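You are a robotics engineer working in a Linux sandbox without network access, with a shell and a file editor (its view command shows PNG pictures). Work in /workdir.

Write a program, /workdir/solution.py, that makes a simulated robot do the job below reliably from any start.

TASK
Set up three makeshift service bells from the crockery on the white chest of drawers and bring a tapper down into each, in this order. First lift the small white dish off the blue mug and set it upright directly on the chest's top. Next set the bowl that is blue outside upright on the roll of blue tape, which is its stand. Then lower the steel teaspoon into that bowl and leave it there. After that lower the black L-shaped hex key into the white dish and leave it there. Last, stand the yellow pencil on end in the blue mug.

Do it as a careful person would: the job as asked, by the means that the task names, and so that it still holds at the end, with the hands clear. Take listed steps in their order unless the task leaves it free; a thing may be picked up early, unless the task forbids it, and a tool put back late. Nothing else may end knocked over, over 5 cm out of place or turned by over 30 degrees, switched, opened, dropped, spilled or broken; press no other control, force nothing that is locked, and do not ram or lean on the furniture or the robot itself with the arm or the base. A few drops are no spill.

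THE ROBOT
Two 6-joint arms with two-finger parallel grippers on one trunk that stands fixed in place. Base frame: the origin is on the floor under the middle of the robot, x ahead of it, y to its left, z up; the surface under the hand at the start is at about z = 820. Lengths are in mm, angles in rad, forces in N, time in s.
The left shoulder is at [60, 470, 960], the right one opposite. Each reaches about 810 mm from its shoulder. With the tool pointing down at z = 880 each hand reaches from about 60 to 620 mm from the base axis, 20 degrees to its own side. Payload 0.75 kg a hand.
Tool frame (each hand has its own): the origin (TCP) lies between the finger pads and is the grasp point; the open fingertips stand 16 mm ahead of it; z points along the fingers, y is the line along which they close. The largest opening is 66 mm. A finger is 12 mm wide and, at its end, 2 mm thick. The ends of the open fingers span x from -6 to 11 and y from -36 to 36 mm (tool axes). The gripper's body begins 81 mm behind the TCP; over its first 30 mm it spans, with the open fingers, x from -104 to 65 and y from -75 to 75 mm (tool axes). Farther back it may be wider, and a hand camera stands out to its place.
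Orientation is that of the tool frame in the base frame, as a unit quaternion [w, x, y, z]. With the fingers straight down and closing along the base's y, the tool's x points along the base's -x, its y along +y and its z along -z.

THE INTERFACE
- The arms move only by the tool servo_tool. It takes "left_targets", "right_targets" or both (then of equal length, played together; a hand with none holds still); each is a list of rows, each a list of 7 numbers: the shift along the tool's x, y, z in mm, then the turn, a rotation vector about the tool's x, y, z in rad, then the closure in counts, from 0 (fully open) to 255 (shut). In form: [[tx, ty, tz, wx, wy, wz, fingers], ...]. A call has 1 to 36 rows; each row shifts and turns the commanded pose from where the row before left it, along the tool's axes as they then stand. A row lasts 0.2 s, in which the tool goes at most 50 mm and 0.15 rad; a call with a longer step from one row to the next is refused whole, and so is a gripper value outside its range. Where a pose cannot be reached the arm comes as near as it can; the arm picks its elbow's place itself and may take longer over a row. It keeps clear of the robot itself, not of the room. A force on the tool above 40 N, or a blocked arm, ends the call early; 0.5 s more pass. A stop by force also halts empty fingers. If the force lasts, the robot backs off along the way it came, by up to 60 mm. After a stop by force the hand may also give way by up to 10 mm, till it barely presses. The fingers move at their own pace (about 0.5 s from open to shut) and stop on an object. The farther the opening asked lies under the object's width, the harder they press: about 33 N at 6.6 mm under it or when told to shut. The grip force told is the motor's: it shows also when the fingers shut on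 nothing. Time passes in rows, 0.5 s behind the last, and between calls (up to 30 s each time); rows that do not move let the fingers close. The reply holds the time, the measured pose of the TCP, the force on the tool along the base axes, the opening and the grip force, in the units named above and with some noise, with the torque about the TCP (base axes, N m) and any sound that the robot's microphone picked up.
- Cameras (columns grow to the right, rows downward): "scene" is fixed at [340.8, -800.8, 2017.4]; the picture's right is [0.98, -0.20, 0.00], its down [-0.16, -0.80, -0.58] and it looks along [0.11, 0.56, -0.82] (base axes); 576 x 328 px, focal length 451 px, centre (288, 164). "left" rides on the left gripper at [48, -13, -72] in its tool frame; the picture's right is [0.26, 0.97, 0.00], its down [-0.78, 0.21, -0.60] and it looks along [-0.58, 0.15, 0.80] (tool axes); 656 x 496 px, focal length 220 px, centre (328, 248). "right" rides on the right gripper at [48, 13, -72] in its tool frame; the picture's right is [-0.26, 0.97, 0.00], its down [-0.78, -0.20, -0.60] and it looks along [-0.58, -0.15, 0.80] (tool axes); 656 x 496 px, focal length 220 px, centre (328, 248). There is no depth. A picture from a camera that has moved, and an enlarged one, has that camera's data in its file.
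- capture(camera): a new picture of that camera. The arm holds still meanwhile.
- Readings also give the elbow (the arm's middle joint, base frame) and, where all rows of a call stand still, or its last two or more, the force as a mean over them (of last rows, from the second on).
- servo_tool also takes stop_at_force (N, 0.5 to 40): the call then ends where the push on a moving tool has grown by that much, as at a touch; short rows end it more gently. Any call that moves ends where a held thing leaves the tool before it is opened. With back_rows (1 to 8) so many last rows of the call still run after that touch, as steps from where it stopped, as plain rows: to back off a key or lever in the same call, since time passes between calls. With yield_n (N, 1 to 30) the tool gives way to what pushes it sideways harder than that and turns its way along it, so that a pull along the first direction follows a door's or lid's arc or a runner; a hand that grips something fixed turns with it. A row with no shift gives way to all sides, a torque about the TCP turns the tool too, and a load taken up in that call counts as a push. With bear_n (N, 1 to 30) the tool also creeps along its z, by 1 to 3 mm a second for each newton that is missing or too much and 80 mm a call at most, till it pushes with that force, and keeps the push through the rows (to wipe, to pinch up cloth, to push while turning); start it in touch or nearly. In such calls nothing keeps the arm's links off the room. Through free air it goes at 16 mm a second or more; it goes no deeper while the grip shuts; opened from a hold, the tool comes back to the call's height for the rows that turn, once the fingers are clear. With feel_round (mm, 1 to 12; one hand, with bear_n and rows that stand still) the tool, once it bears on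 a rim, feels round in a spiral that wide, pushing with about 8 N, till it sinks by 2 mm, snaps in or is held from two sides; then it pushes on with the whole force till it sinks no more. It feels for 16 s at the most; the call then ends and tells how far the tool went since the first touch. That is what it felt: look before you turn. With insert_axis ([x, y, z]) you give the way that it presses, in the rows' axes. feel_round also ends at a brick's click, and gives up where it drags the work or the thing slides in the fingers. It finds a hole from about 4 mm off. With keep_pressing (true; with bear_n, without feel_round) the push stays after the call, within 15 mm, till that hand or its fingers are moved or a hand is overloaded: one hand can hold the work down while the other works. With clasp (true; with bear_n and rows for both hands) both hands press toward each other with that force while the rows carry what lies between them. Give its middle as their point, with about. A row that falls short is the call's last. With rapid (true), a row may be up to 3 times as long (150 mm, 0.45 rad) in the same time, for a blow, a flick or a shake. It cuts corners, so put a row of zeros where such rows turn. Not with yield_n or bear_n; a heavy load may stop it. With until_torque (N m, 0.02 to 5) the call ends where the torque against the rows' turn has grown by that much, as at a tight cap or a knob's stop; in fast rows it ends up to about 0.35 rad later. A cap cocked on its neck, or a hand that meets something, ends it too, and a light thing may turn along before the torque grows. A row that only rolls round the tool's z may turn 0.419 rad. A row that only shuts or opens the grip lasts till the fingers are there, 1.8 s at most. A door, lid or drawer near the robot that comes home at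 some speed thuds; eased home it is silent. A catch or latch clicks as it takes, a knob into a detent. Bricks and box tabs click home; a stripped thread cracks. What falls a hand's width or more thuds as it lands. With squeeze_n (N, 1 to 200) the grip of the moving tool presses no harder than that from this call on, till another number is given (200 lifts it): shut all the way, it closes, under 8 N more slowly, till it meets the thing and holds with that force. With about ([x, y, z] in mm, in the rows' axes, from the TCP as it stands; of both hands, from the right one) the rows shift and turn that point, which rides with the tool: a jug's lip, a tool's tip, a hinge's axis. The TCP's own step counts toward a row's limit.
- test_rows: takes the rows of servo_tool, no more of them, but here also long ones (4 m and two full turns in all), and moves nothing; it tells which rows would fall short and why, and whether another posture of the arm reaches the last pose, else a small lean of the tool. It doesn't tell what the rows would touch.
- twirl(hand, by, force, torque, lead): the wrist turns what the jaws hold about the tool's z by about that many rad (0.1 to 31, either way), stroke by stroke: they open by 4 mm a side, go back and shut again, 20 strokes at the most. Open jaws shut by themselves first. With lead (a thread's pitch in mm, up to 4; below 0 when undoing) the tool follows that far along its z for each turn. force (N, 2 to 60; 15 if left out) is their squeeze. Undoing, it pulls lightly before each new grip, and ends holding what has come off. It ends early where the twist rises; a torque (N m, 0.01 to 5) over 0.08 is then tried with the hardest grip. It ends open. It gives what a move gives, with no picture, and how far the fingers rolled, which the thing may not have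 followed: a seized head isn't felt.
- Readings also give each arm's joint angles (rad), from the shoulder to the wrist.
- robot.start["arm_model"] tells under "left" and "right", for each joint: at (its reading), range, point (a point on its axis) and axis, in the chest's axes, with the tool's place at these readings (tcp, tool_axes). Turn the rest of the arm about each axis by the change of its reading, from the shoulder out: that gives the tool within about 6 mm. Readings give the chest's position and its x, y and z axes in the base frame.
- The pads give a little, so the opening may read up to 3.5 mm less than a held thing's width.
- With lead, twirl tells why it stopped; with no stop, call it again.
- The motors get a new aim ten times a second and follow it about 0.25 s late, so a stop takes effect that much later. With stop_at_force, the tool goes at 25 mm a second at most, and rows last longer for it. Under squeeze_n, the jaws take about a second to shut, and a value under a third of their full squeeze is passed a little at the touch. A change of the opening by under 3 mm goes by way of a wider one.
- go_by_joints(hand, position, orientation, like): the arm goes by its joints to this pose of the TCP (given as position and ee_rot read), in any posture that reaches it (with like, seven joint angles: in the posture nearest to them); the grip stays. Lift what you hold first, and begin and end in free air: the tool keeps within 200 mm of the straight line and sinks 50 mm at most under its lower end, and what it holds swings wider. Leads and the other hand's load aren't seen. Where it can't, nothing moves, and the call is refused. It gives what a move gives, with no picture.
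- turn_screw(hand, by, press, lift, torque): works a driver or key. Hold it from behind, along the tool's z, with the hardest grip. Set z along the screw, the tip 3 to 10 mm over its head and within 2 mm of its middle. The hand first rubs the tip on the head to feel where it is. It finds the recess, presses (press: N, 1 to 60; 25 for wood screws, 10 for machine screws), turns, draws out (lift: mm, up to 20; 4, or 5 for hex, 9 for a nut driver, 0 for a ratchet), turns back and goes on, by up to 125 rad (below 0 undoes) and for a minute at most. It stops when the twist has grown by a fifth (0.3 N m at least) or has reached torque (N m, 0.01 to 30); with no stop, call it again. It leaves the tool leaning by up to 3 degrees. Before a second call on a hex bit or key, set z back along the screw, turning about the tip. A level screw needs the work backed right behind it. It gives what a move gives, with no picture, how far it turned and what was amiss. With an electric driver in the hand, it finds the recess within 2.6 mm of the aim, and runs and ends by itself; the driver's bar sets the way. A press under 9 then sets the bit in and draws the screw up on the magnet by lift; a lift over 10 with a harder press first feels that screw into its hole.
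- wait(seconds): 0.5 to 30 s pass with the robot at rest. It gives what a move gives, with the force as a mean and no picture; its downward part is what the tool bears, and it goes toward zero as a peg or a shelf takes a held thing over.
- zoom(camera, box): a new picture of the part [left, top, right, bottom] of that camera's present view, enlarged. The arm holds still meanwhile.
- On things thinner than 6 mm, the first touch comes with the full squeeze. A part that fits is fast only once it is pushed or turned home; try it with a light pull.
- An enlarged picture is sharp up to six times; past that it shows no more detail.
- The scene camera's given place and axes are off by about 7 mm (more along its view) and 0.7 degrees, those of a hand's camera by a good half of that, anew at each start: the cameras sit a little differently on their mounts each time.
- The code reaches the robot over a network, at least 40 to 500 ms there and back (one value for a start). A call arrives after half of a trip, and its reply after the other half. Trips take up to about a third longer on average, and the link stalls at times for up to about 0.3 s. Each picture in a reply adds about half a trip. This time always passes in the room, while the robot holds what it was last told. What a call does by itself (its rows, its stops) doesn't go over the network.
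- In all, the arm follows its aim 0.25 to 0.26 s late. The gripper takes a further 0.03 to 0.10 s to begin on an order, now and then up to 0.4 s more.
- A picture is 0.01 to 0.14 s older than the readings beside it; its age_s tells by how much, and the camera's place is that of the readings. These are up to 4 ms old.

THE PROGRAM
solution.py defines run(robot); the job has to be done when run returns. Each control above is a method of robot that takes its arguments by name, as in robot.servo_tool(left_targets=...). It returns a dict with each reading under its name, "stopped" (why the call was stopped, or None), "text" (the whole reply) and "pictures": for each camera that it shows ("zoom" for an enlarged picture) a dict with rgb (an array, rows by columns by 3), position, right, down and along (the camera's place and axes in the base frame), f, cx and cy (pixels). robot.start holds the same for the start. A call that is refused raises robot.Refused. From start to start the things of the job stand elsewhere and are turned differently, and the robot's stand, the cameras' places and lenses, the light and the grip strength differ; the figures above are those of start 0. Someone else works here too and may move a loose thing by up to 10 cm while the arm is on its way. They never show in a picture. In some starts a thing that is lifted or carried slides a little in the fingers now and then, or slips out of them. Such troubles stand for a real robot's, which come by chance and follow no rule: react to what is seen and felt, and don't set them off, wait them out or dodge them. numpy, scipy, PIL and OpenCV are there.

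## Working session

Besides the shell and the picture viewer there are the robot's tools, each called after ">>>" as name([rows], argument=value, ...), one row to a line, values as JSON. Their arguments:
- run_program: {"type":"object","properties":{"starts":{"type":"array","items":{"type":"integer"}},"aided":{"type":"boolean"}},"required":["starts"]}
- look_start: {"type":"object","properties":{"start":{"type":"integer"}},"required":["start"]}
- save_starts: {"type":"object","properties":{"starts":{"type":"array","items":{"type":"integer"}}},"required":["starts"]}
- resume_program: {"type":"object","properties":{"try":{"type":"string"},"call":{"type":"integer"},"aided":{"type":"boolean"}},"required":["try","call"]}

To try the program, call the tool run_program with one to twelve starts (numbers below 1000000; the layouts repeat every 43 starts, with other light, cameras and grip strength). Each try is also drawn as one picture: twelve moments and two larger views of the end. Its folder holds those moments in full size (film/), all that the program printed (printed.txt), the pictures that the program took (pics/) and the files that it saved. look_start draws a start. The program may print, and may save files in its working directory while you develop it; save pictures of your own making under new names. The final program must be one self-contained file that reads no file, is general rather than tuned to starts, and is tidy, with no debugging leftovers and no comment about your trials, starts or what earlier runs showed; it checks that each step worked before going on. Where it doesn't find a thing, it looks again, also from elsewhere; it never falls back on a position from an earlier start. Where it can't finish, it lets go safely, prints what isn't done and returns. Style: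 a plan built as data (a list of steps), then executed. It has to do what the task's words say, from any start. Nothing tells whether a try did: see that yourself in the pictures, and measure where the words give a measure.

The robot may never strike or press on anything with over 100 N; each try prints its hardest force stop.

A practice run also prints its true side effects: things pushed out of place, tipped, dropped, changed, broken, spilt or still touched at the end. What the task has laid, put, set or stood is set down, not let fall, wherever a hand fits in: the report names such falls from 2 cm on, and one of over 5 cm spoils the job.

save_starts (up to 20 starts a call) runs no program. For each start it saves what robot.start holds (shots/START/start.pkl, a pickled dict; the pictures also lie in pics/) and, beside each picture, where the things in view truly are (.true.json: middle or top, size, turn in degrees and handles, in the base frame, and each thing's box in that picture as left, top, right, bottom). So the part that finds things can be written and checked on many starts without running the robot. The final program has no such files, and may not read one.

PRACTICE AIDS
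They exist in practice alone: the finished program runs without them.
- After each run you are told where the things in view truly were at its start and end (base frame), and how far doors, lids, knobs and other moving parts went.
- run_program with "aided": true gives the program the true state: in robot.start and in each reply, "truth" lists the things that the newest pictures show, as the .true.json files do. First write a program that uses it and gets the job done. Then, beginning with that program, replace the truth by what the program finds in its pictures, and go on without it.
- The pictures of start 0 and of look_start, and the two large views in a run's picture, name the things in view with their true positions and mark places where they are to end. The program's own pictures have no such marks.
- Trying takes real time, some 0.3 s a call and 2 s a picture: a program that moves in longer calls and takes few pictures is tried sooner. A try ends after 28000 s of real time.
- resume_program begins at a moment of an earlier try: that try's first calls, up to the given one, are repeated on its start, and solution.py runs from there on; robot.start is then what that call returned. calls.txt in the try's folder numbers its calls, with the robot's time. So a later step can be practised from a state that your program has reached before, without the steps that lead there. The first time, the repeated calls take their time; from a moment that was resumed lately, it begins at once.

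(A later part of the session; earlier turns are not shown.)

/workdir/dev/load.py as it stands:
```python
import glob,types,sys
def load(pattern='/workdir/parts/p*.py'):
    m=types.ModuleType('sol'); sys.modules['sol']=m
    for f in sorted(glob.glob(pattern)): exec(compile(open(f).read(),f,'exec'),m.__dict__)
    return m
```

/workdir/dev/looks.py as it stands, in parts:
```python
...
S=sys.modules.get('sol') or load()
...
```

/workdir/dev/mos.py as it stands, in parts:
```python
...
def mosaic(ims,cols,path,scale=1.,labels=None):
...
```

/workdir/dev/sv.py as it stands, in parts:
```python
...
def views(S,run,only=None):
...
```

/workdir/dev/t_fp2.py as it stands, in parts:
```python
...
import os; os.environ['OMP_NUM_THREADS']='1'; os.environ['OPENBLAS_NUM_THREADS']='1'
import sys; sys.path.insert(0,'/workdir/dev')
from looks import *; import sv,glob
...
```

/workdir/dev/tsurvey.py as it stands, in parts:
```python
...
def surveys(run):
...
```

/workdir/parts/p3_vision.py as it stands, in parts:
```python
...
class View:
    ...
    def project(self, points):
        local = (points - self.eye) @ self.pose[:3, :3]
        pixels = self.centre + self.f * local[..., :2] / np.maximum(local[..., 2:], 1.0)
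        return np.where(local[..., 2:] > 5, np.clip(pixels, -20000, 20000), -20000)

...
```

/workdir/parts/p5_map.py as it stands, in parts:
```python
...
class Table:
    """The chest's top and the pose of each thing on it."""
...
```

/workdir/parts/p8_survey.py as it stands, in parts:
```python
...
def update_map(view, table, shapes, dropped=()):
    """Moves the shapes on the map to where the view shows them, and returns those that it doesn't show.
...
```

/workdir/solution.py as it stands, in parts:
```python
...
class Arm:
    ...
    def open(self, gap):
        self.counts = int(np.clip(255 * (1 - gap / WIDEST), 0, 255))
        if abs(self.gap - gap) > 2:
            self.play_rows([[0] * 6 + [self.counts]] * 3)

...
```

>>> run_program(starts=[176,186,187,188,189,190,191,192,193,194,195,196], aided=false)

```text
start 176: the program ran to its end; ended at 832 s after 417 calls; force stops 0; side effects: none; picture: runs/044_start176/film.png
truly, at the start (base frame, mm): small dish middle [470.0, -228.0, 926.0], turned 90.0 degrees; white chest top top [511.0, 100.0, 820.0], turned -90.0 degrees; cereal bowl middle [625.0, -103.0, 854.0], turned -81.0 degrees; masking tape middle [471.0, 175.0, 832.0], turned -15.0 degrees; teaspoon middle [468.0, -37.0, 827.0], turned 82.0 degrees; hex key middle [319.0, 114.0, 822.0], turned -131.0 degrees; pencil middle [345.0, -155.0, 824.0], turned -43.0 degrees; mug middle [470.0, -210.0, 867.0], turned 90.0 degrees; lid middle [470.0, 362.0, 1030.0], turned -110.0 degrees; water bottle middle [470.0, 362.0, 926.0], turned -110.0 degrees
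truly, at the end (base frame, mm): small dish middle [358.0, -278.0, 831.0], turned 100.0 degrees; white chest top top [511.0, 100.0, 820.0], turned -90.0 degrees; cereal bowl middle [474.0, 176.0, 871.0], turned -40.0 degrees; masking tape middle [474.0, 176.0, 832.0], turned -15.0 degrees; teaspoon middle [469.0, 150.0, 883.0], turned 75.0 degrees; hex key middle [361.0, -268.0, 839.0], turned -106.0 degrees; pencil middle [463.0, -210.0, 898.0], turned -60.0 degrees; mug middle [470.0, -210.0, 867.0], turned 91.0 degrees; lid middle [470.0, 362.0, 1030.0], turned -110.0 degrees; water bottle middle [470.0, 362.0, 926.0], turned -110.0 degrees
truly, parts that move: top white chest drawer slides from 0 (shut) to 343 (open) mm: 0 at the start, 0 to 0 on the way, 0 at the end; second white chest drawer slides from 0 (shut) to 343 (open) mm: 0 at the start, 0 to 0 on the way, 0 at the end
Setback: the dish has slipped from the fingers.
Setback: the spoon has slipped from the fingers.
Setback: the spoon is not where it was.
Setback: the spoon has slipped from the fingers.
Setback: the pencil has slipped from the fingers.
The three bells are set up, each with its tapper.

start 186: the program ran to its end; ended at 503 s after 330 calls; force stops 0; side effects: none; picture: runs/044_start186/film.png
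truly, at the start (base frame, mm): small dish middle [520.0, -280.0, 926.0], turned 90.0 degrees; white chest top top [561.0, 100.0, 820.0], turned -90.0 degrees; cereal bowl middle [624.0, -82.0, 854.0], turned 176.0 degrees; masking tape middle [582.0, 138.0, 832.0], turned 68.0 degrees; teaspoon middle [402.0, -79.0, 827.0], turned -144.0 degrees; hex key middle [442.0, 41.0, 822.0], turned 114.0 degrees; pencil middle [436.0, -234.0, 824.0], turned 109.0 degrees; mug middle [520.0, -262.0, 867.0], turned 90.0 degrees; lid middle [520.0, 310.0, 1030.0], turned -110.0 degrees; water bottle middle [520.0, 310.0, 926.0], turned -110.0 degrees
truly, at the end (base frame, mm): small dish middle [416.0, 166.0, 831.0], turned 163.0 degrees; white chest top top [561.0, 100.0, 820.0], turned -90.0 degrees; cereal bowl middle [585.0, 140.0, 871.0], turned -149.0 degrees; masking tape middle [585.0, 140.0, 832.0], turned 68.0 degrees; teaspoon middle [600.0, 117.0, 883.0], turned 118.0 degrees; hex key middle [419.0, 151.0, 838.0], turned 105.0 degrees; pencil middle [521.0, -299.0, 898.0], turned -88.0 degrees; mug middle [520.0, -262.0, 867.0], turned 90.0 degrees; lid middle [520.0, 310.0, 1030.0], turned -110.0 degrees
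truly, parts that move: top white chest drawer slides from 0 (shut) to 343 (open) mm: 0 at the start, 0 to 0 on the way, 0 at the end; second white chest drawer slides from 0 (shut) to 343 (open) mm: 0 at the start, 0 to 0 on the way, 0 at the end
The three bells are set up, each with its tapper.

start 187: the program ran to its end; ended at 371 s after 256 calls; force stops 1, the hardest at 40 N; side effects: none; picture: runs/044_start187/film.png
truly, at the start (base frame, mm): small dish middle [520.0, -164.0, 926.0], turned 90.0 degrees; white chest top top [561.0, 250.0, 820.0], turned -90.0 degrees; cereal bowl middle [580.0, -14.0, 854.0], turned 90.0 degrees; masking tape middle [672.0, 150.0, 832.0], turned -106.0 degrees; teaspoon middle [354.0, 8.0, 827.0], turned -97.0 degrees; hex key middle [435.0, 105.0, 822.0], turned 48.0 degrees; pencil middle [440.0, -69.0, 824.0], turned -97.0 degrees; mug middle [520.0, -146.0, 867.0], turned 90.0 degrees; lid middle [520.0, 426.0, 1030.0], turned -110.0 degrees
truly, at the end (base frame, mm): small dish middle [394.0, 166.0, 831.0], turned 60.0 degrees; white chest top top [561.0, 250.0, 820.0], turned -90.0 degrees; cereal bowl middle [672.0, 151.0, 870.0], turned 92.0 degrees; masking tape middle [672.0, 151.0, 832.0], turned -106.0 degrees; teaspoon middle [698.0, 143.0, 883.0], turned 165.0 degrees; hex key middle [386.0, 156.0, 838.0], turned 45.0 degrees; pencil middle [517.0, -146.0, 897.0], turned -86.0 degrees; mug middle [520.0, -146.0, 867.0], turned 90.0 degrees
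truly, parts that move: top white chest drawer slides from 0 (shut) to 343 (open) mm: 0 at the start, 0 to 0 on the way, 0 at the end; second white chest drawer slides from 0 (shut) to 343 (open) mm: 0 at the start, 0 to 0 on the way, 0 at the end
The three bells are set up, each with its tapper.

start 188: the program ran to its end; ended at 495 s after 302 calls; force stops 0; side effects: none; picture: runs/044_start188/film.png
truly, at the start (base frame, mm): small dish middle [470.0, -181.0, 926.0], turned 90.0 degrees; white chest top top [511.0, 150.0, 820.0], turned -90.0 degrees; cereal bowl middle [631.0, -65.0, 854.0], turned -40.0 degrees; masking tape middle [558.0, 137.0, 832.0], turned 72.0 degrees; teaspoon middle [340.0, 8.0, 827.0], turned -150.0 degrees; hex key middle [399.0, 156.0, 822.0], turned -95.0 degrees; pencil middle [333.0, -125.0, 824.0], turned 41.0 degrees; mug middle [470.0, -163.0, 867.0], turned 90.0 degrees; lid middle [470.0, 409.0, 1030.0], turned -110.0 degrees; water bottle middle [470.0, 409.0, 926.0], turned -110.0 degrees
truly, at the end (base frame, mm): small dish middle [587.0, -218.0, 831.0], turned 164.0 degrees; white chest top top [511.0, 150.0, 820.0], turned -90.0 degrees; cereal bowl middle [558.0, 138.0, 870.0], turned -55.0 degrees; masking tape middle [558.0, 138.0, 832.0], turned 72.0 degrees; teaspoon middle [584.0, 139.0, 883.0], turned -179.0 degrees; hex key middle [585.0, -206.0, 838.0], turned -90.0 degrees; pencil middle [488.0, -184.0, 897.0], turned 163.0 degrees; mug middle [470.0, -163.0, 867.0], turned 90.0 degrees; lid middle [470.0, 409.0, 1030.0], turned -110.0 degrees
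truly, parts that move: top white chest drawer slides from 0 (shut) to 343 (open) mm: 0 at the start, 0 to 0 on the way, 0 at the end; second white chest drawer slides from 0 (shut) to 343 (open) mm: 0 at the start, 0 to 0 on the way, 0 at the end
The three bells are set up, each with its tapper.

start 189: the program ran to its end; ended at 400 s after 282 calls; force stops 0; side effects: none; picture: runs/044_start189/film.png
truly, at the start (base frame, mm): small dish middle [470.0, -320.0, 926.0], turned 90.0 degrees; white chest top top [511.0, 100.0, 820.0], turned -90.0 degrees; cereal bowl middle [530.0, -170.0, 854.0], turned 90.0 degrees; masking tape middle [535.0, 131.0, 832.0], turned -10.0 degrees; teaspoon middle [362.0, -125.0, 827.0], turned -21.0 degrees; hex key middle [359.0, 108.0, 822.0], turned 138.0 degrees; pencil middle [319.0, -273.0, 824.0], turned 66.0 degrees; mug middle [470.0, -302.0, 867.0], turned 90.0 degrees; lid middle [470.0, 270.0, 1030.0], turned -110.0 degrees; water bottle middle [470.0, 270.0, 926.0], turned -110.0 degrees
truly, at the end (base frame, mm): small dish middle [390.0, -30.0, 831.0], turned 140.0 degrees; white chest top top [511.0, 100.0, 820.0], turned -90.0 degrees; cereal bowl middle [537.0, 133.0, 870.0], turned 169.0 degrees; masking tape middle [536.0, 133.0, 832.0], turned -10.0 degrees; teaspoon middle [510.0, 134.0, 882.0], turned -1.0 degrees; hex key middle [400.0, -43.0, 838.0], turned 135.0 degrees; pencil middle [470.0, -338.0, 898.0], turned 98.0 degrees; mug middle [470.0, -302.0, 867.0], turned 90.0 degrees; lid middle [470.0, 270.0, 1030.0], turned -110.0 degrees; water bottle middle [470.0, 270.0, 926.0], turned -110.0 degrees
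truly, parts that move: top white chest drawer slides from 0 (shut) to 343 (open) mm: 0 at the start, 0 to 0 on the way, 0 at the end; second white chest drawer slides from 0 (shut) to 343 (open) mm: 0 at the start, 0 to 0 on the way, 0 at the end
The three bells are set up, each with its tapper.

start 190: the program ran to its end; ended at 497 s after 345 calls; force stops 0; side effects: none; picture: runs/044_start190/film.png
truly, at the start (base frame, mm): small dish middle [520.0, -191.0, 926.0], turned 90.0 degrees; white chest top top [561.0, 100.0, 820.0], turned -90.0 degrees; cereal bowl middle [682.0, -122.0, 854.0], turned -13.0 degrees; masking tape middle [538.0, 174.0, 832.0], turned 11.0 degrees; teaspoon middle [384.0, 5.0, 827.0], turned -139.0 degrees; hex key middle [401.0, 123.0, 822.0], turned 142.0 degrees; pencil middle [400.0, -151.0, 824.0], turned 86.0 degrees; mug middle [520.0, -173.0, 867.0], turned 90.0 degrees; lid middle [520.0, 399.0, 1030.0], turned -110.0 degrees
truly, at the end (base frame, mm): small dish middle [457.0, -280.0, 831.0], turned 90.0 degrees; white chest top top [561.0, 100.0, 820.0], turned -90.0 degrees; cereal bowl middle [539.0, 172.0, 871.0], turned -14.0 degrees; masking tape middle [539.0, 172.0, 832.0], turned 11.0 degrees; teaspoon middle [566.0, 177.0, 883.0], turned -165.0 degrees; hex key middle [447.0, -286.0, 838.0], turned 29.0 degrees; pencil middle [534.0, -203.0, 897.0], turned 144.0 degrees; mug middle [520.0, -173.0, 867.0], turned 90.0 degrees
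truly, parts that move: top white chest drawer slides from 0 (shut) to 343 (open) mm: 0 at the start, 0 to 0 on the way, 0 at the end; second white chest drawer slides from 0 (shut) to 343 (open) mm: 0 at the start, 0 to 0 on the way, 0 at the end
Setback: the pencil is not where it was.
The three bells are set up, each with its tapper.

start 191: the program ran to its end; ended at 392 s after 228 calls; force stops 0; side effects: none; picture: runs/044_start191/film.png
truly, at the start (base frame, mm): small dish middle [470.0, -274.0, 926.0], turned 90.0 degrees; white chest top top [511.0, 100.0, 820.0], turned -90.0 degrees; cereal bowl middle [661.0, -151.0, 854.0], turned 157.0 degrees; masking tape middle [412.0, 113.0, 832.0], turned 112.0 degrees; teaspoon middle [360.0, -161.0, 827.0], turned -177.0 degrees; hex key middle [382.0, 1.0, 822.0], turned -11.0 degrees; pencil middle [353.0, -265.0, 824.0], turned 134.0 degrees; mug middle [470.0, -256.0, 867.0], turned 90.0 degrees; lid middle [470.0, 316.0, 1030.0], turned -110.0 degrees; water bottle middle [470.0, 316.0, 926.0], turned -110.0 degrees
truly, at the end (base frame, mm): small dish middle [493.0, -82.0, 831.0], turned 151.0 degrees; white chest top top [511.0, 100.0, 820.0], turned -90.0 degrees; cereal bowl middle [412.0, 113.0, 870.0], turned 173.0 degrees; masking tape middle [412.0, 114.0, 832.0], turned 112.0 degrees; teaspoon middle [431.0, 132.0, 883.0], turned -134.0 degrees; hex key middle [475.0, -83.0, 839.0], turned -1.0 degrees; pencil middle [470.0, -272.0, 913.0], turned -38.0 degrees; mug middle [470.0, -256.0, 867.0], turned 90.0 degrees; lid middle [470.0, 316.0, 1030.0], turned -110.0 degrees; water bottle middle [470.0, 316.0, 926.0], turned -110.0 degrees
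truly, parts that move: top white chest drawer slides from 0 (shut) to 343 (open) mm: 0 at the start, 0 to 0 on the way, 0 at the end; second white chest drawer slides from 0 (shut) to 343 (open) mm: 0 at the start, 0 to 0 on the way, 0 at the end
The three bells are set up, each with its tapper.

start 192: the program ran to its end; ended at 494 s after 280 calls; force stops 0; side effects: none; picture: runs/044_start192/film.png
truly, at the start (base frame, mm): small dish middle [470.0, -179.0, 926.0], turned 90.0 degrees; white chest top top [511.0, 150.0, 820.0], turned -90.0 degrees; cereal bowl middle [627.0, -54.0, 854.0], turned -55.0 degrees; masking tape middle [494.0, 219.0, 832.0], turned -165.0 degrees; teaspoon middle [326.0, 9.0, 827.0], turned -126.0 degrees; hex key middle [378.0, 191.0, 822.0], turned -106.0 degrees; pencil middle [341.0, -161.0, 824.0], turned 107.0 degrees; mug middle [470.0, -161.0, 867.0], turned 90.0 degrees; lid middle [470.0, 411.0, 1030.0], turned -110.0 degrees; water bottle middle [470.0, 411.0, 926.0], turned -110.0 degrees
truly, at the end (base frame, mm): small dish middle [399.0, -78.0, 831.0], turned 47.0 degrees; white chest top top [511.0, 150.0, 820.0], turned -90.0 degrees; cereal bowl middle [494.0, 215.0, 870.0], turned -55.0 degrees; masking tape middle [494.0, 216.0, 832.0], turned -165.0 degrees; teaspoon middle [507.0, 238.0, 882.0], turned -118.0 degrees; hex key middle [410.0, -85.0, 838.0], turned 150.0 degrees; pencil middle [484.0, -190.0, 897.0], turned 143.0 degrees; mug middle [470.0, -161.0, 867.0], turned 90.0 degrees; lid middle [470.0, 411.0, 1030.0], turned -110.0 degrees
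truly, parts that move: top white chest drawer slides from 0 (shut) to 343 (open) mm: 0 at the start, 0 to 0 on the way, 0 at the end; second white chest drawer slides from 0 (shut) to 343 (open) mm: 0 at the start, 0 to 0 on the way, 0 at the end
The three bells are set up, each with its tapper.

start 193: the program ran to its end; ended at 390 s after 246 calls; force stops 0; side effects: none; picture: runs/044_start193/film.png
truly, at the start (base frame, mm): small dish middle [470.0, -103.0, 926.0], turned 90.0 degrees; white chest top top [511.0, 200.0, 820.0], turned -90.0 degrees; cereal bowl middle [530.0, 47.0, 854.0], turned 90.0 degrees; masking tape middle [649.0, 213.0, 832.0], turned 178.0 degrees; teaspoon middle [363.0, 220.0, 827.0], turned -26.0 degrees; hex key middle [344.0, 348.0, 822.0], turned -22.0 degrees; pencil middle [362.0, 26.0, 824.0], turned 157.0 degrees; mug middle [470.0, -85.0, 867.0], turned 90.0 degrees; lid middle [470.0, 487.0, 1030.0], turned -110.0 degrees; water bottle middle [470.0, 487.0, 926.0], turned -110.0 degrees
truly, at the end (base frame, mm): small dish middle [358.0, -101.0, 831.0], turned 104.0 degrees; white chest top top [511.0, 200.0, 820.0], turned -90.0 degrees; cereal bowl middle [650.0, 214.0, 870.0], turned 87.0 degrees; masking tape middle [651.0, 214.0, 832.0], turned 178.0 degrees; teaspoon middle [677.0, 213.0, 883.0], turned 180.0 degrees; hex key middle [359.0, -115.0, 838.0], turned 105.0 degrees; pencil middle [488.0, -108.0, 899.0], turned -28.0 degrees; mug middle [469.0, -85.0, 867.0], turned 90.0 degrees
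truly, parts that move: top white chest drawer slides from 0 (shut) to 343 (open) mm: 0 at the start, 0 to 0 on the way, 0 at the end; second white chest drawer slides from 0 (shut) to 343 (open) mm: 0 at the start, 0 to 0 on the way, 0 at the end
Setback: the pencil is not where it was.
The three bells are set up, each with its tapper.

start 194: the program ran to its end; ended at 500 s after 333 calls; force stops 0; side effects: none; picture: runs/044_start194/film.png
truly, at the start (base frame, mm): small dish middle [470.0, -199.0, 926.0], turned 90.0 degrees; white chest top top [511.0, 100.0, 820.0], turned -90.0 degrees; cereal bowl middle [648.0, -105.0, 854.0], turned 153.0 degrees; masking tape middle [564.0, 169.0, 832.0], turned -12.0 degrees; teaspoon middle [508.0, 6.0, 827.0], turned 90.0 degrees; hex key middle [395.0, 165.0, 822.0], turned 39.0 degrees; pencil middle [389.0, -214.0, 824.0], turned -107.0 degrees; mug middle [470.0, -181.0, 867.0], turned 90.0 degrees; lid middle [470.0, 391.0, 1030.0], turned -110.0 degrees; water bottle middle [470.0, 391.0, 926.0], turned -110.0 degrees
truly, at the end (base frame, mm): small dish middle [357.0, -81.0, 831.0], turned 89.0 degrees; white chest top top [511.0, 100.0, 820.0], turned -90.0 degrees; cereal bowl middle [565.0, 165.0, 870.0], turned 117.0 degrees; masking tape middle [565.0, 166.0, 832.0], turned -12.0 degrees; teaspoon middle [569.0, 140.0, 883.0], turned 106.0 degrees; hex key middle [361.0, -95.0, 838.0], turned 107.0 degrees; pencil middle [468.0, -198.0, 913.0], turned 137.0 degrees; mug middle [470.0, -182.0, 867.0], turned 89.0 degrees; lid middle [470.0, 391.0, 1030.0], turned -110.0 degrees; water bottle middle [470.0, 391.0, 926.0], turned -110.0 degrees
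truly, parts that move: top white chest drawer slides from 0 (shut) to 343 (open) mm: 0 at the start, 0 to 0 on the way, 0 at the end; second white chest drawer slides from 0 (shut) to 343 (open) mm: 0 at the start, 0 to 0 on the way, 0 at the end
Setback: the hex key is not where it was.
The three bells are set up, each with its tapper.

start 195: the program ran to its end; ended at 387 s after 232 calls; force stops 0; side effects: none; picture: runs/044_start195/film.png
truly, at the start (base frame, mm): small dish middle [470.0, -4.0, 926.0], turned 90.0 degrees; white chest top top [511.0, 300.0, 820.0], turned -90.0 degrees; cereal bowl middle [640.0, 122.0, 854.0], turned 4.0 degrees; masking tape middle [473.0, 343.0, 832.0], turned 161.0 degrees; teaspoon middle [431.0, 138.0, 827.0], turned 9.0 degrees; hex key middle [325.0, 375.0, 822.0], turned -89.0 degrees; pencil middle [400.0, -14.0, 824.0], turned -97.0 degrees; mug middle [470.0, 14.0, 867.0], turned 90.0 degrees; lid middle [470.0, 586.0, 1030.0], turned -110.0 degrees
truly, at the end (base frame, mm): small dish middle [369.0, 213.0, 831.0], turned 95.0 degrees; white chest top top [511.0, 300.0, 820.0], turned -90.0 degrees; cereal bowl middle [480.0, 344.0, 871.0], turned 6.0 degrees; masking tape middle [479.0, 344.0, 832.0], turned 161.0 degrees; teaspoon middle [454.0, 336.0, 883.0], turned 14.0 degrees; hex key middle [371.0, 227.0, 838.0], turned -90.0 degrees; pencil middle [464.0, 15.0, 899.0], turned 102.0 degrees; mug middle [470.0, 14.0, 867.0], turned 90.0 degrees
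truly, parts that move: top white chest drawer slides from 0 (shut) to 343 (open) mm: 0 at the start, 0 to 0 on the way, 0 at the end; second white chest drawer slides from 0 (shut) to 343 (open) mm: 0 at the start, 0 to 0 on the way, 0 at the end
Setback: the bowl is not where it was.
The three bells are set up, each with its tapper.

start 196: the program ran to its end; ended at 383 s after 298 calls; force stops 0; side effects: none; picture: runs/044_start196/film.png
truly, at the start (base frame, mm): small dish middle [564.0, -40.0, 926.0], turned 90.0 degrees; white chest top top [511.0, 200.0, 820.0], turned -90.0 degrees; cereal bowl middle [630.0, 128.0, 854.0], turned 92.0 degrees; masking tape middle [645.0, 351.0, 832.0], turned 46.0 degrees; teaspoon middle [332.0, 132.0, 827.0], turned -132.0 degrees; hex key middle [441.0, 254.0, 822.0], turned 3.0 degrees; pencil middle [397.0, -43.0, 824.0], turned -155.0 degrees; mug middle [564.0, -22.0, 867.0], turned 90.0 degrees; lid middle [564.0, 550.0, 1030.0], turned -110.0 degrees
truly, at the end (base frame, mm): small dish middle [408.0, 63.0, 831.0], turned 91.0 degrees; white chest top top [511.0, 200.0, 820.0], turned -90.0 degrees; cereal bowl middle [648.0, 351.0, 870.0], turned 96.0 degrees; masking tape middle [647.0, 351.0, 832.0], turned 46.0 degrees; teaspoon middle [672.0, 357.0, 883.0], turned -165.0 degrees; hex key middle [397.0, 54.0, 838.0], turned 45.0 degrees; pencil middle [580.0, -30.0, 899.0], turned 29.0 degrees; mug middle [564.0, -23.0, 867.0], turned 89.0 degrees
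truly, parts that move: top white chest drawer slides from 0 (shut) to 343 (open) mm: 0 at the start, 0 to 0 on the way, 0 at the end; second white chest drawer slides from 0 (shut) to 343 (open) mm: 0 at the start, 0 to 0 on the way, 0 at the end
Setback: the bowl is not where it was.
The three bells are set up, each with its tapper.
```

```bash
cd /workdir; python - <<'E'
import ast,re,collections,tokenize,io
src=open('solution.py').read(); tree=ast.parse(src)
words=collections.Counter(t.string for t in tokenize.generate_tokens(io.StringIO(src).readline) if t.type==tokenize.NAME)
defs=[n.name for n in ast.walk(tree) if isinstance(n,(ast.FunctionDef,ast.ClassDef))]
defs+=[t.id for n in tree.body if isinstance(n,ast.Assign) for x in n.targets for t in ast.walk(x) if isinstance(t,ast.Name)]
defs+=[a.asname or a.name for n in tree.body if isinstance(n,(ast.Import,ast.ImportFrom)) for a in n.names]
print('unused:',[d for d in defs if words[d]<2])
for f in ast.walk(tree):
    if isinstance(f,ast.FunctionDef):
        st={n.id for n in ast.walk(f) if isinstance(n,ast.Name) and isinstance(n.ctx,ast.Store)}; ld={n.id for n in ast.walk(f) if isinstance(n,ast.Name) and isinstance(n.ctx,ast.Load)}
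        if st-ld-{'_'}: print(f.name,st-ld-{'_'})
E
grep -n -i -E "truth|open\(['\"]|pickle|imwrite|note|trial|debug|TODO|__import__|sleep|\.wait" solution.py; grep -n "print(" solution.py; cmp solution.py bak/solution_fallback8.py
```

```text
unused: []
1894:            print(f"Setback: {setback}.")
1922:                print(f"Setback: {trouble}.")
1934:            print(f"Not done: {step.words}.")
1936:            print(f"Not done with care, as the {step.thing.name} fell into its place: {step.words}.")
1938:            print(f"Done, but no view confirms it: {step.words}.")
1940:        print("The three bells are set up, each with its tapper.")
```

>>> run_program(starts=[32,33,34,35,36,37,38,39,40,41,42], aided=false)

```text
start 32: the program ran to its end; ended at 516 s after 288 calls; force stops 0; side effects: none; picture: runs/045_start32/film.png
truly, at the start (base frame, mm): small dish middle [524.0, -140.0, 926.0], turned 90.0 degrees; white chest top top [511.0, 100.0, 820.0], turned -90.0 degrees; cereal bowl middle [634.0, 51.0, 854.0], turned -163.0 degrees; masking tape middle [630.0, 237.0, 832.0], turned -53.0 degrees; teaspoon middle [340.0, 37.0, 827.0], turned -82.0 degrees; hex key middle [486.0, 210.0, 822.0], turned 147.0 degrees; pencil middle [364.0, -96.0, 824.0], turned -24.0 degrees; mug middle [524.0, -122.0, 867.0], turned 90.0 degrees; lid middle [524.0, 450.0, 1030.0], turned -110.0 degrees
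truly, at the end (base frame, mm): small dish middle [449.0, -13.0, 831.0], turned 119.0 degrees; white chest top top [511.0, 100.0, 820.0], turned -90.0 degrees; cereal bowl middle [628.0, 239.0, 870.0], turned -163.0 degrees; masking tape middle [629.0, 239.0, 832.0], turned -53.0 degrees; teaspoon middle [654.0, 240.0, 882.0], turned 179.0 degrees; hex key middle [460.0, -23.0, 838.0], turned 135.0 degrees; pencil middle [524.0, -121.0, 898.0], turned -97.0 degrees; mug middle [524.0, -122.0, 867.0], turned 90.0 degrees
truly, parts that move: top white chest drawer slides from 0 (shut) to 343 (open) mm: 0 at the start, 0 to 0 on the way, 0 at the end; second white chest drawer slides from 0 (shut) to 343 (open) mm: 0 at the start, 0 to 0 on the way, 0 at the end
Setback: the hex key has slipped from the fingers.
The three bells are set up, each with its tapper.

start 33: the program ran to its end; ended at 341 s after 226 calls; force stops 0; side effects: none; picture: runs/045_start33/film.png
truly, at the start (base frame, mm): small dish middle [470.0, -72.0, 926.0], turned 90.0 degrees; white chest top top [511.0, 200.0, 820.0], turned -90.0 degrees; cereal bowl middle [655.0, 140.0, 854.0], turned -46.0 degrees; masking tape middle [499.0, 354.0, 832.0], turned -78.0 degrees; teaspoon middle [360.0, 166.0, 827.0], turned -178.0 degrees; hex key middle [313.0, 372.0, 822.0], turned -81.0 degrees; pencil middle [349.0, -98.0, 824.0], turned -89.0 degrees; mug middle [470.0, -54.0, 867.0], turned 90.0 degrees; lid middle [470.0, 518.0, 1030.0], turned -110.0 degrees; water bottle middle [470.0, 518.0, 926.0], turned -110.0 degrees; top white chest drawer middle [445.0, 200.0, 696.0], slid to 0.0 (shut 0.0, open 343.0)
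truly, at the end (base frame, mm): small dish middle [364.0, 76.0, 831.0], turned 105.0 degrees; white chest top top [511.0, 200.0, 820.0], turned -90.0 degrees; cereal bowl middle [496.0, 355.0, 871.0], turned -29.0 degrees; masking tape middle [496.0, 355.0, 832.0], turned -78.0 degrees; teaspoon middle [522.0, 356.0, 882.0], turned 180.0 degrees; hex key middle [364.0, 88.0, 839.0], turned -89.0 degrees; pencil middle [486.0, -80.0, 898.0], turned 165.0 degrees; mug middle [470.0, -54.0, 867.0], turned 90.0 degrees
truly, parts that move: top white chest drawer slides from 0 (shut) to 343 (open) mm: 0 at the start, 0 to 0 on the way, 0 at the end; second white chest drawer slides from 0 (shut) to 343 (open) mm: 0 at the start, 0 to 0 on the way, 0 at the end
The three bells are set up, each with its tapper.

start 34: the program ran to its end; ended at 574 s after 350 calls; force stops 0; side effects: none; picture: runs/045_start34/film.png
truly, at the start (base frame, mm): small dish middle [470.0, -215.0, 926.0], turned 90.0 degrees; white chest top top [511.0, 200.0, 820.0], turned -90.0 degrees; cereal bowl middle [641.0, -114.0, 854.0], turned -153.0 degrees; masking tape middle [477.0, 238.0, 832.0], turned 63.0 degrees; teaspoon middle [440.0, -71.0, 827.0], turned 32.0 degrees; hex key middle [329.0, 96.0, 822.0], turned -16.0 degrees; pencil middle [330.0, -172.0, 824.0], turned -109.0 degrees; mug middle [470.0, -197.0, 867.0], turned 90.0 degrees; lid middle [470.0, 375.0, 1030.0], turned -110.0 degrees; water bottle middle [470.0, 375.0, 926.0], turned -110.0 degrees
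truly, at the end (base frame, mm): small dish middle [507.0, 56.0, 831.0], turned 164.0 degrees; white chest top top [511.0, 200.0, 820.0], turned -90.0 degrees; cereal bowl middle [482.0, 239.0, 871.0], turned -151.0 degrees; masking tape middle [481.0, 239.0, 832.0], turned 62.0 degrees; teaspoon middle [456.0, 234.0, 883.0], turned 15.0 degrees; hex key middle [515.0, 43.0, 838.0], turned 121.0 degrees; pencil middle [476.0, -198.0, 898.0], turned -108.0 degrees; mug middle [470.0, -197.0, 867.0], turned 90.0 degrees; lid middle [470.0, 375.0, 1030.0], turned -110.0 degrees; water bottle middle [470.0, 375.0, 926.0], turned -110.0 degrees
truly, parts that move: top white chest drawer slides from 0 (shut) to 343 (open) mm: 0 at the start, 0 to 0 on the way, 0 at the end; second white chest drawer slides from 0 (shut) to 343 (open) mm: 0 at the start, 0 to 0 on the way, 0 at the end
Setback: the spoon is not where it was.
Setback: the hex key has slipped from the fingers.
The three bells are set up, each with its tapper.

start 35: the program ran to its end; ended at 424 s after 223 calls; force stops 0; side effects: none; picture: runs/045_start35/film.png
truly, at the start (base frame, mm): small dish middle [470.0, -113.0, 926.0], turned 90.0 degrees; white chest top top [511.0, 200.0, 820.0], turned -90.0 degrees; cereal bowl middle [530.0, 37.0, 854.0], turned 90.0 degrees; masking tape middle [571.0, 213.0, 832.0], turned -153.0 degrees; teaspoon middle [354.0, 114.0, 827.0], turned -16.0 degrees; hex key middle [394.0, 226.0, 822.0], turned 70.0 degrees; pencil middle [347.0, -120.0, 824.0], turned 101.0 degrees; mug middle [470.0, -95.0, 867.0], turned 90.0 degrees; lid middle [470.0, 477.0, 1030.0], turned -110.0 degrees
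truly, at the end (base frame, mm): small dish middle [384.0, 8.0, 831.0], turned 30.0 degrees; white chest top top [511.0, 200.0, 820.0], turned -90.0 degrees; cereal bowl middle [574.0, 214.0, 871.0], turned 92.0 degrees; masking tape middle [574.0, 214.0, 832.0], turned -152.0 degrees; teaspoon middle [574.0, 188.0, 883.0], turned 91.0 degrees; hex key middle [379.0, -4.0, 838.0], turned 74.0 degrees; pencil middle [488.0, -117.0, 897.0], turned 164.0 degrees; mug middle [470.0, -96.0, 867.0], turned 90.0 degrees
truly, parts that move: top white chest drawer slides from 0 (shut) to 343 (open) mm: 0 at the start, 0 to 0 on the way, 0 at the end; second white chest drawer slides from 0 (shut) to 343 (open) mm: 0 at the start, 0 to 0 on the way, 0 at the end
The three bells are set up, each with its tapper.

start 36: the program ran to its end; ended at 420 s after 291 calls; force stops 0; side effects: none; picture: runs/045_start36/film.png
truly, at the start (base frame, mm): small dish middle [551.0, -140.0, 926.0], turned 90.0 degrees; white chest top top [511.0, 100.0, 820.0], turned -90.0 degrees; cereal bowl middle [605.0, 54.0, 854.0], turned 56.0 degrees; masking tape middle [554.0, 247.0, 832.0], turned 21.0 degrees; teaspoon middle [359.0, 48.0, 827.0], turned 23.0 degrees; hex key middle [375.0, 146.0, 822.0], turned -142.0 degrees; pencil middle [362.0, -104.0, 824.0], turned -11.0 degrees; mug middle [551.0, -122.0, 867.0], turned 90.0 degrees
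truly, at the end (base frame, mm): small dish middle [453.0, -21.0, 831.0], turned 81.0 degrees; white chest top top [511.0, 100.0, 820.0], turned -90.0 degrees; cereal bowl middle [554.0, 250.0, 871.0], turned 58.0 degrees; masking tape middle [554.0, 249.0, 832.0], turned 21.0 degrees; teaspoon middle [553.0, 223.0, 883.0], turned 91.0 degrees; hex key middle [466.0, -25.0, 838.0], turned 164.0 degrees; pencil middle [556.0, -123.0, 898.0], turned -107.0 degrees; mug middle [551.0, -123.0, 867.0], turned 89.0 degrees
truly, parts that move: top white chest drawer slides from 0 (shut) to 343 (open) mm: 0 at the start, 0 to 0 on the way, 0 at the end; second white chest drawer slides from 0 (shut) to 343 (open) mm: 0 at the start, 0 to 0 on the way, 0 at the end
Setback: the bowl has slid in the fingers.
Setback: the spoon has slipped from the fingers.
The three bells are set up, each with its tapper.

start 37: the program ran to its end; ended at 374 s after 246 calls; force stops 0; side effects: none; picture: runs/045_start37/film.png
truly, at the start (base frame, mm): small dish middle [525.0, -40.0, 926.0], turned 90.0 degrees; white chest top top [511.0, 200.0, 820.0], turned -90.0 degrees; cereal bowl middle [631.0, 154.0, 854.0], turned -96.0 degrees; masking tape middle [597.0, 319.0, 832.0], turned -98.0 degrees; teaspoon middle [309.0, 137.0, 827.0], turned 101.0 degrees; hex key middle [461.0, 330.0, 822.0], turned -174.0 degrees; pencil middle [334.0, -47.0, 824.0], turned 50.0 degrees; mug middle [525.0, -22.0, 867.0], turned 90.0 degrees; lid middle [525.0, 550.0, 1030.0], turned -110.0 degrees
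truly, at the end (base frame, mm): small dish middle [407.0, -113.0, 831.0], turned 88.0 degrees; white chest top top [511.0, 200.0, 820.0], turned -90.0 degrees; cereal bowl middle [598.0, 320.0, 870.0], turned -97.0 degrees; masking tape middle [598.0, 320.0, 832.0], turned -98.0 degrees; teaspoon middle [610.0, 297.0, 883.0], turned 120.0 degrees; hex key middle [421.0, -129.0, 839.0], turned 135.0 degrees; pencil middle [543.0, -44.0, 898.0], turned 175.0 degrees; mug middle [525.0, -23.0, 867.0], turned 90.0 degrees
truly, parts that move: top white chest drawer slides from 0 (shut) to 343 (open) mm: 0 at the start, 0 to 0 on the way, 0 at the end; second white chest drawer slides from 0 (shut) to 343 (open) mm: 0 at the start, 0 to 0 on the way, 0 at the end
The three bells are set up, each with its tapper.

start 38: the program ran to its end; ended at 492 s after 283 calls; force stops 1, the hardest at 40 N; side effects: none; picture: runs/045_start38/film.png
truly, at the start (base frame, mm): small dish middle [580.0, -40.0, 926.0], turned 90.0 degrees; white chest top top [511.0, 200.0, 820.0], turned -90.0 degrees; cereal bowl middle [584.0, 191.0, 854.0], turned -5.0 degrees; masking tape middle [679.0, 372.0, 832.0], turned 5.0 degrees; teaspoon middle [363.0, 151.0, 827.0], turned 19.0 degrees; hex key middle [386.0, 256.0, 822.0], turned 160.0 degrees; pencil middle [412.0, -10.0, 824.0], turned 166.0 degrees; mug middle [580.0, -22.0, 867.0], turned 90.0 degrees
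truly, at the end (base frame, mm): small dish middle [366.0, -92.0, 831.0], turned 54.0 degrees; white chest top top [511.0, 200.0, 820.0], turned -90.0 degrees; cereal bowl middle [672.0, 377.0, 870.0], turned -13.0 degrees; masking tape middle [672.0, 377.0, 832.0], turned 5.0 degrees; teaspoon middle [694.0, 364.0, 883.0], turned 149.0 degrees; hex key middle [386.0, -105.0, 840.0], turned 149.0 degrees; pencil middle [580.0, -44.0, 913.0], turned -104.0 degrees; mug middle [582.0, -26.0, 867.0], turned 83.0 degrees
truly, parts that move: top white chest drawer slides from 0 (shut) to 343 (open) mm: 0 at the start, 0 to 0 on the way, 0 at the end; second white chest drawer slides from 0 (shut) to 343 (open) mm: 0 at the start, 0 to 0 on the way, 0 at the end
The three bells are set up, each with its tapper.

start 39: the program ran to its end; ended at 901 s after 476 calls; force stops 0; side effects: none; picture: runs/045_start39/film.png
truly, at the start (base frame, mm): small dish middle [470.0, -282.0, 926.0], turned 90.0 degrees; white chest top top [511.0, 100.0, 820.0], turned -90.0 degrees; cereal bowl middle [645.0, -190.0, 854.0], turned -28.0 degrees; masking tape middle [567.0, 18.0, 832.0], turned 80.0 degrees; teaspoon middle [452.0, -89.0, 827.0], turned -72.0 degrees; hex key middle [443.0, 140.0, 822.0], turned 95.0 degrees; pencil middle [331.0, -140.0, 824.0], turned 134.0 degrees; mug middle [470.0, -264.0, 867.0], turned 90.0 degrees; lid middle [470.0, 308.0, 1030.0], turned -110.0 degrees; water bottle middle [470.0, 308.0, 926.0], turned -110.0 degrees
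truly, at the end (base frame, mm): small dish middle [367.0, 48.0, 831.0], turned 91.0 degrees; white chest top top [511.0, 100.0, 820.0], turned -90.0 degrees; cereal bowl middle [565.0, 9.0, 870.0], turned -41.0 degrees; masking tape middle [565.0, 9.0, 832.0], turned 81.0 degrees; teaspoon middle [589.0, 20.0, 883.0], turned -150.0 degrees; hex key middle [368.0, 36.0, 838.0], turned 90.0 degrees; pencil middle [465.0, -263.0, 899.0], turned 106.0 degrees; mug middle [469.0, -264.0, 867.0], turned 91.0 degrees; lid middle [470.0, 308.0, 1030.0], turned -110.0 degrees; water bottle middle [470.0, 308.0, 926.0], turned -110.0 degrees
truly, parts that move: top white chest drawer slides from 0 (shut) to 343 (open) mm: 0 at the start, 0 to 0 on the way, 0 at the end; second white chest drawer slides from 0 (shut) to 343 (open) mm: 0 at the start, 0 to 0 on the way, 0 at the end
Setback: the bowl doesn't show where it was.
Setback: the pencil is not where it was.
Setback: the pencil is not where it was.
Setback: the pencil is not where it was.
Setback: the pencil has met something on its way down.
The three bells are set up, each with its tapper.

start 40: the program ran to its end; ended at 407 s after 282 calls; force stops 0; side effects: none; picture: runs/045_start40/film.png
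truly, at the start (base frame, mm): small dish middle [499.0, -140.0, 926.0], turned 90.0 degrees; white chest top top [511.0, 100.0, 820.0], turned -90.0 degrees; cereal bowl middle [559.0, 10.0, 854.0], turned 90.0 degrees; masking tape middle [637.0, 260.0, 832.0], turned -40.0 degrees; teaspoon middle [463.0, 164.0, 827.0], turned -14.0 degrees; hex key middle [336.0, 246.0, 822.0], turned 113.0 degrees; pencil middle [332.0, -124.0, 824.0], turned -127.0 degrees; mug middle [499.0, -122.0, 867.0], turned 90.0 degrees; lid middle [499.0, 450.0, 1030.0], turned -110.0 degrees
truly, at the end (base frame, mm): small dish middle [368.0, 59.0, 831.0], turned 120.0 degrees; white chest top top [511.0, 100.0, 820.0], turned -90.0 degrees; cereal bowl middle [638.0, 259.0, 870.0], turned 101.0 degrees; masking tape middle [638.0, 259.0, 832.0], turned -40.0 degrees; teaspoon middle [656.0, 241.0, 883.0], turned 136.0 degrees; hex key middle [379.0, 46.0, 838.0], turned 121.0 degrees; pencil middle [498.0, -122.0, 897.0], turned -91.0 degrees; mug middle [498.0, -122.0, 867.0], turned 90.0 degrees
truly, parts that move: top white chest drawer slides from 0 (shut) to 343 (open) mm: 0 at the start, 0 to 0 on the way, 0 at the end; second white chest drawer slides from 0 (shut) to 343 (open) mm: 0 at the start, 0 to 0 on the way, 0 at the end
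Setback: the bowl has slid in the fingers.
The three bells are set up, each with its tapper.

start 41: the program ran to its end; ended at 410 s after 253 calls; force stops 0; side effects: none; picture: runs/045_start41/film.png
truly, at the start (base frame, mm): small dish middle [531.0, -140.0, 926.0], turned 90.0 degrees; white chest top top [511.0, 100.0, 820.0], turned -90.0 degrees; cereal bowl middle [591.0, 10.0, 854.0], turned 90.0 degrees; masking tape middle [563.0, 240.0, 832.0], turned -142.0 degrees; teaspoon middle [331.0, 33.0, 827.0], turned 112.0 degrees; hex key middle [386.0, 269.0, 822.0], turned -104.0 degrees; pencil middle [455.0, 70.0, 824.0], turned 83.0 degrees; mug middle [531.0, -122.0, 867.0], turned 90.0 degrees; lid middle [531.0, 450.0, 1030.0], turned -110.0 degrees
truly, at the end (base frame, mm): small dish middle [368.0, -113.0, 831.0], turned 87.0 degrees; white chest top top [511.0, 100.0, 820.0], turned -90.0 degrees; cereal bowl middle [562.0, 242.0, 870.0], turned 91.0 degrees; masking tape middle [562.0, 242.0, 832.0], turned -141.0 degrees; teaspoon middle [572.0, 218.0, 883.0], turned 119.0 degrees; hex key middle [383.0, -125.0, 838.0], turned 149.0 degrees; pencil middle [547.0, -148.0, 897.0], turned 163.0 degrees; mug middle [530.0, -122.0, 867.0], turned 90.0 degrees
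truly, parts that move: top white chest drawer slides from 0 (shut) to 343 (open) mm: 0 at the start, 0 to 0 on the way, 0 at the end; second white chest drawer slides from 0 (shut) to 343 (open) mm: 0 at the start, 0 to 0 on the way, 0 at the end
Setback: the hex key is not where it was.
The three bells are set up, each with its tapper.

start 42: the program ran to its end; ended at 409 s after 253 calls; force stops 0; side effects: none; picture: runs/045_start42/film.png
truly, at the start (base frame, mm): small dish middle [520.0, -52.0, 926.0], turned 90.0 degrees; white chest top top [561.0, 150.0, 820.0], turned -90.0 degrees; cereal bowl middle [575.0, 156.0, 854.0], turned -86.0 degrees; masking tape middle [655.0, 369.0, 832.0], turned 127.0 degrees; teaspoon middle [400.0, 117.0, 827.0], turned -42.0 degrees; hex key middle [434.0, 308.0, 822.0], turned 138.0 degrees; pencil middle [411.0, -102.0, 824.0], turned 56.0 degrees; mug middle [520.0, -34.0, 867.0], turned 90.0 degrees; lid middle [520.0, 538.0, 1030.0], turned -110.0 degrees
truly, at the end (base frame, mm): small dish middle [396.0, 8.0, 831.0], turned 88.0 degrees; white chest top top [561.0, 150.0, 820.0], turned -90.0 degrees; cereal bowl middle [655.0, 371.0, 871.0], turned -57.0 degrees; masking tape middle [655.0, 371.0, 832.0], turned 127.0 degrees; teaspoon middle [679.0, 377.0, 883.0], turned -165.0 degrees; hex key middle [405.0, 1.0, 838.0], turned 135.0 degrees; pencil middle [539.0, -55.0, 898.0], turned 177.0 degrees; mug middle [520.0, -34.0, 867.0], turned 89.0 degrees
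truly, parts that move: top white chest drawer slides from 0 (shut) to 343 (open) mm: 0 at the start, 0 to 0 on the way, 0 at the end; second white chest drawer slides from 0 (shut) to 343 (open) mm: 0 at the start, 0 to 0 on the way, 0 at the end
The three bells are set up, each with its tapper.
```

```bash
cd /workdir; cat > dev/ends.py <<'E'
import sys; sys.path.insert(0,'/workdir/dev')
from looks import *; import sv,glob,os
ims=[]
for d in sorted(glob.glob(f'/workdir/runs/{sys.argv[1]}_*')):
    run=os.path.basename(d); n=sv.surveys(run)[-1]
    for k,v,cam in sv.views(S,run,[n]): pass
    t=S.Table(cam.top); S.update_map(v,t,(S.MUG,S.DISH,S.TAPE))
    pts=np.array([(x,y,z) for x in(300,720) for y in(cam.top[1,3]-420,cam.top[1,3]+280) for z in(820,)]+[(500,cam.top[1,3]-300,990)],float)
    u=v.project(pts); a,b=np.maximum(u.min(0).astype(int)-[10,60],0),u.max(0).astype(int)+10
    im=v.rgb[a[1]:b[1],a[0]:b[0]]; k=min(520/im.shape[1],420/im.shape[0]); im=cv2.resize(im,None,fx=k,fy=k,interpolation=cv2.INTER_AREA)
    cv2.putText(im,run[4:],(30,18),0,.6,(255,0,0),2); ims.append(im)
mosaic(ims,4,'out/ends.png',1)
E
python dev/ends.py 045; grep -n -i -E "stop|force" runs/045_start38/calls.txt | head
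```

```text
(no output)
```

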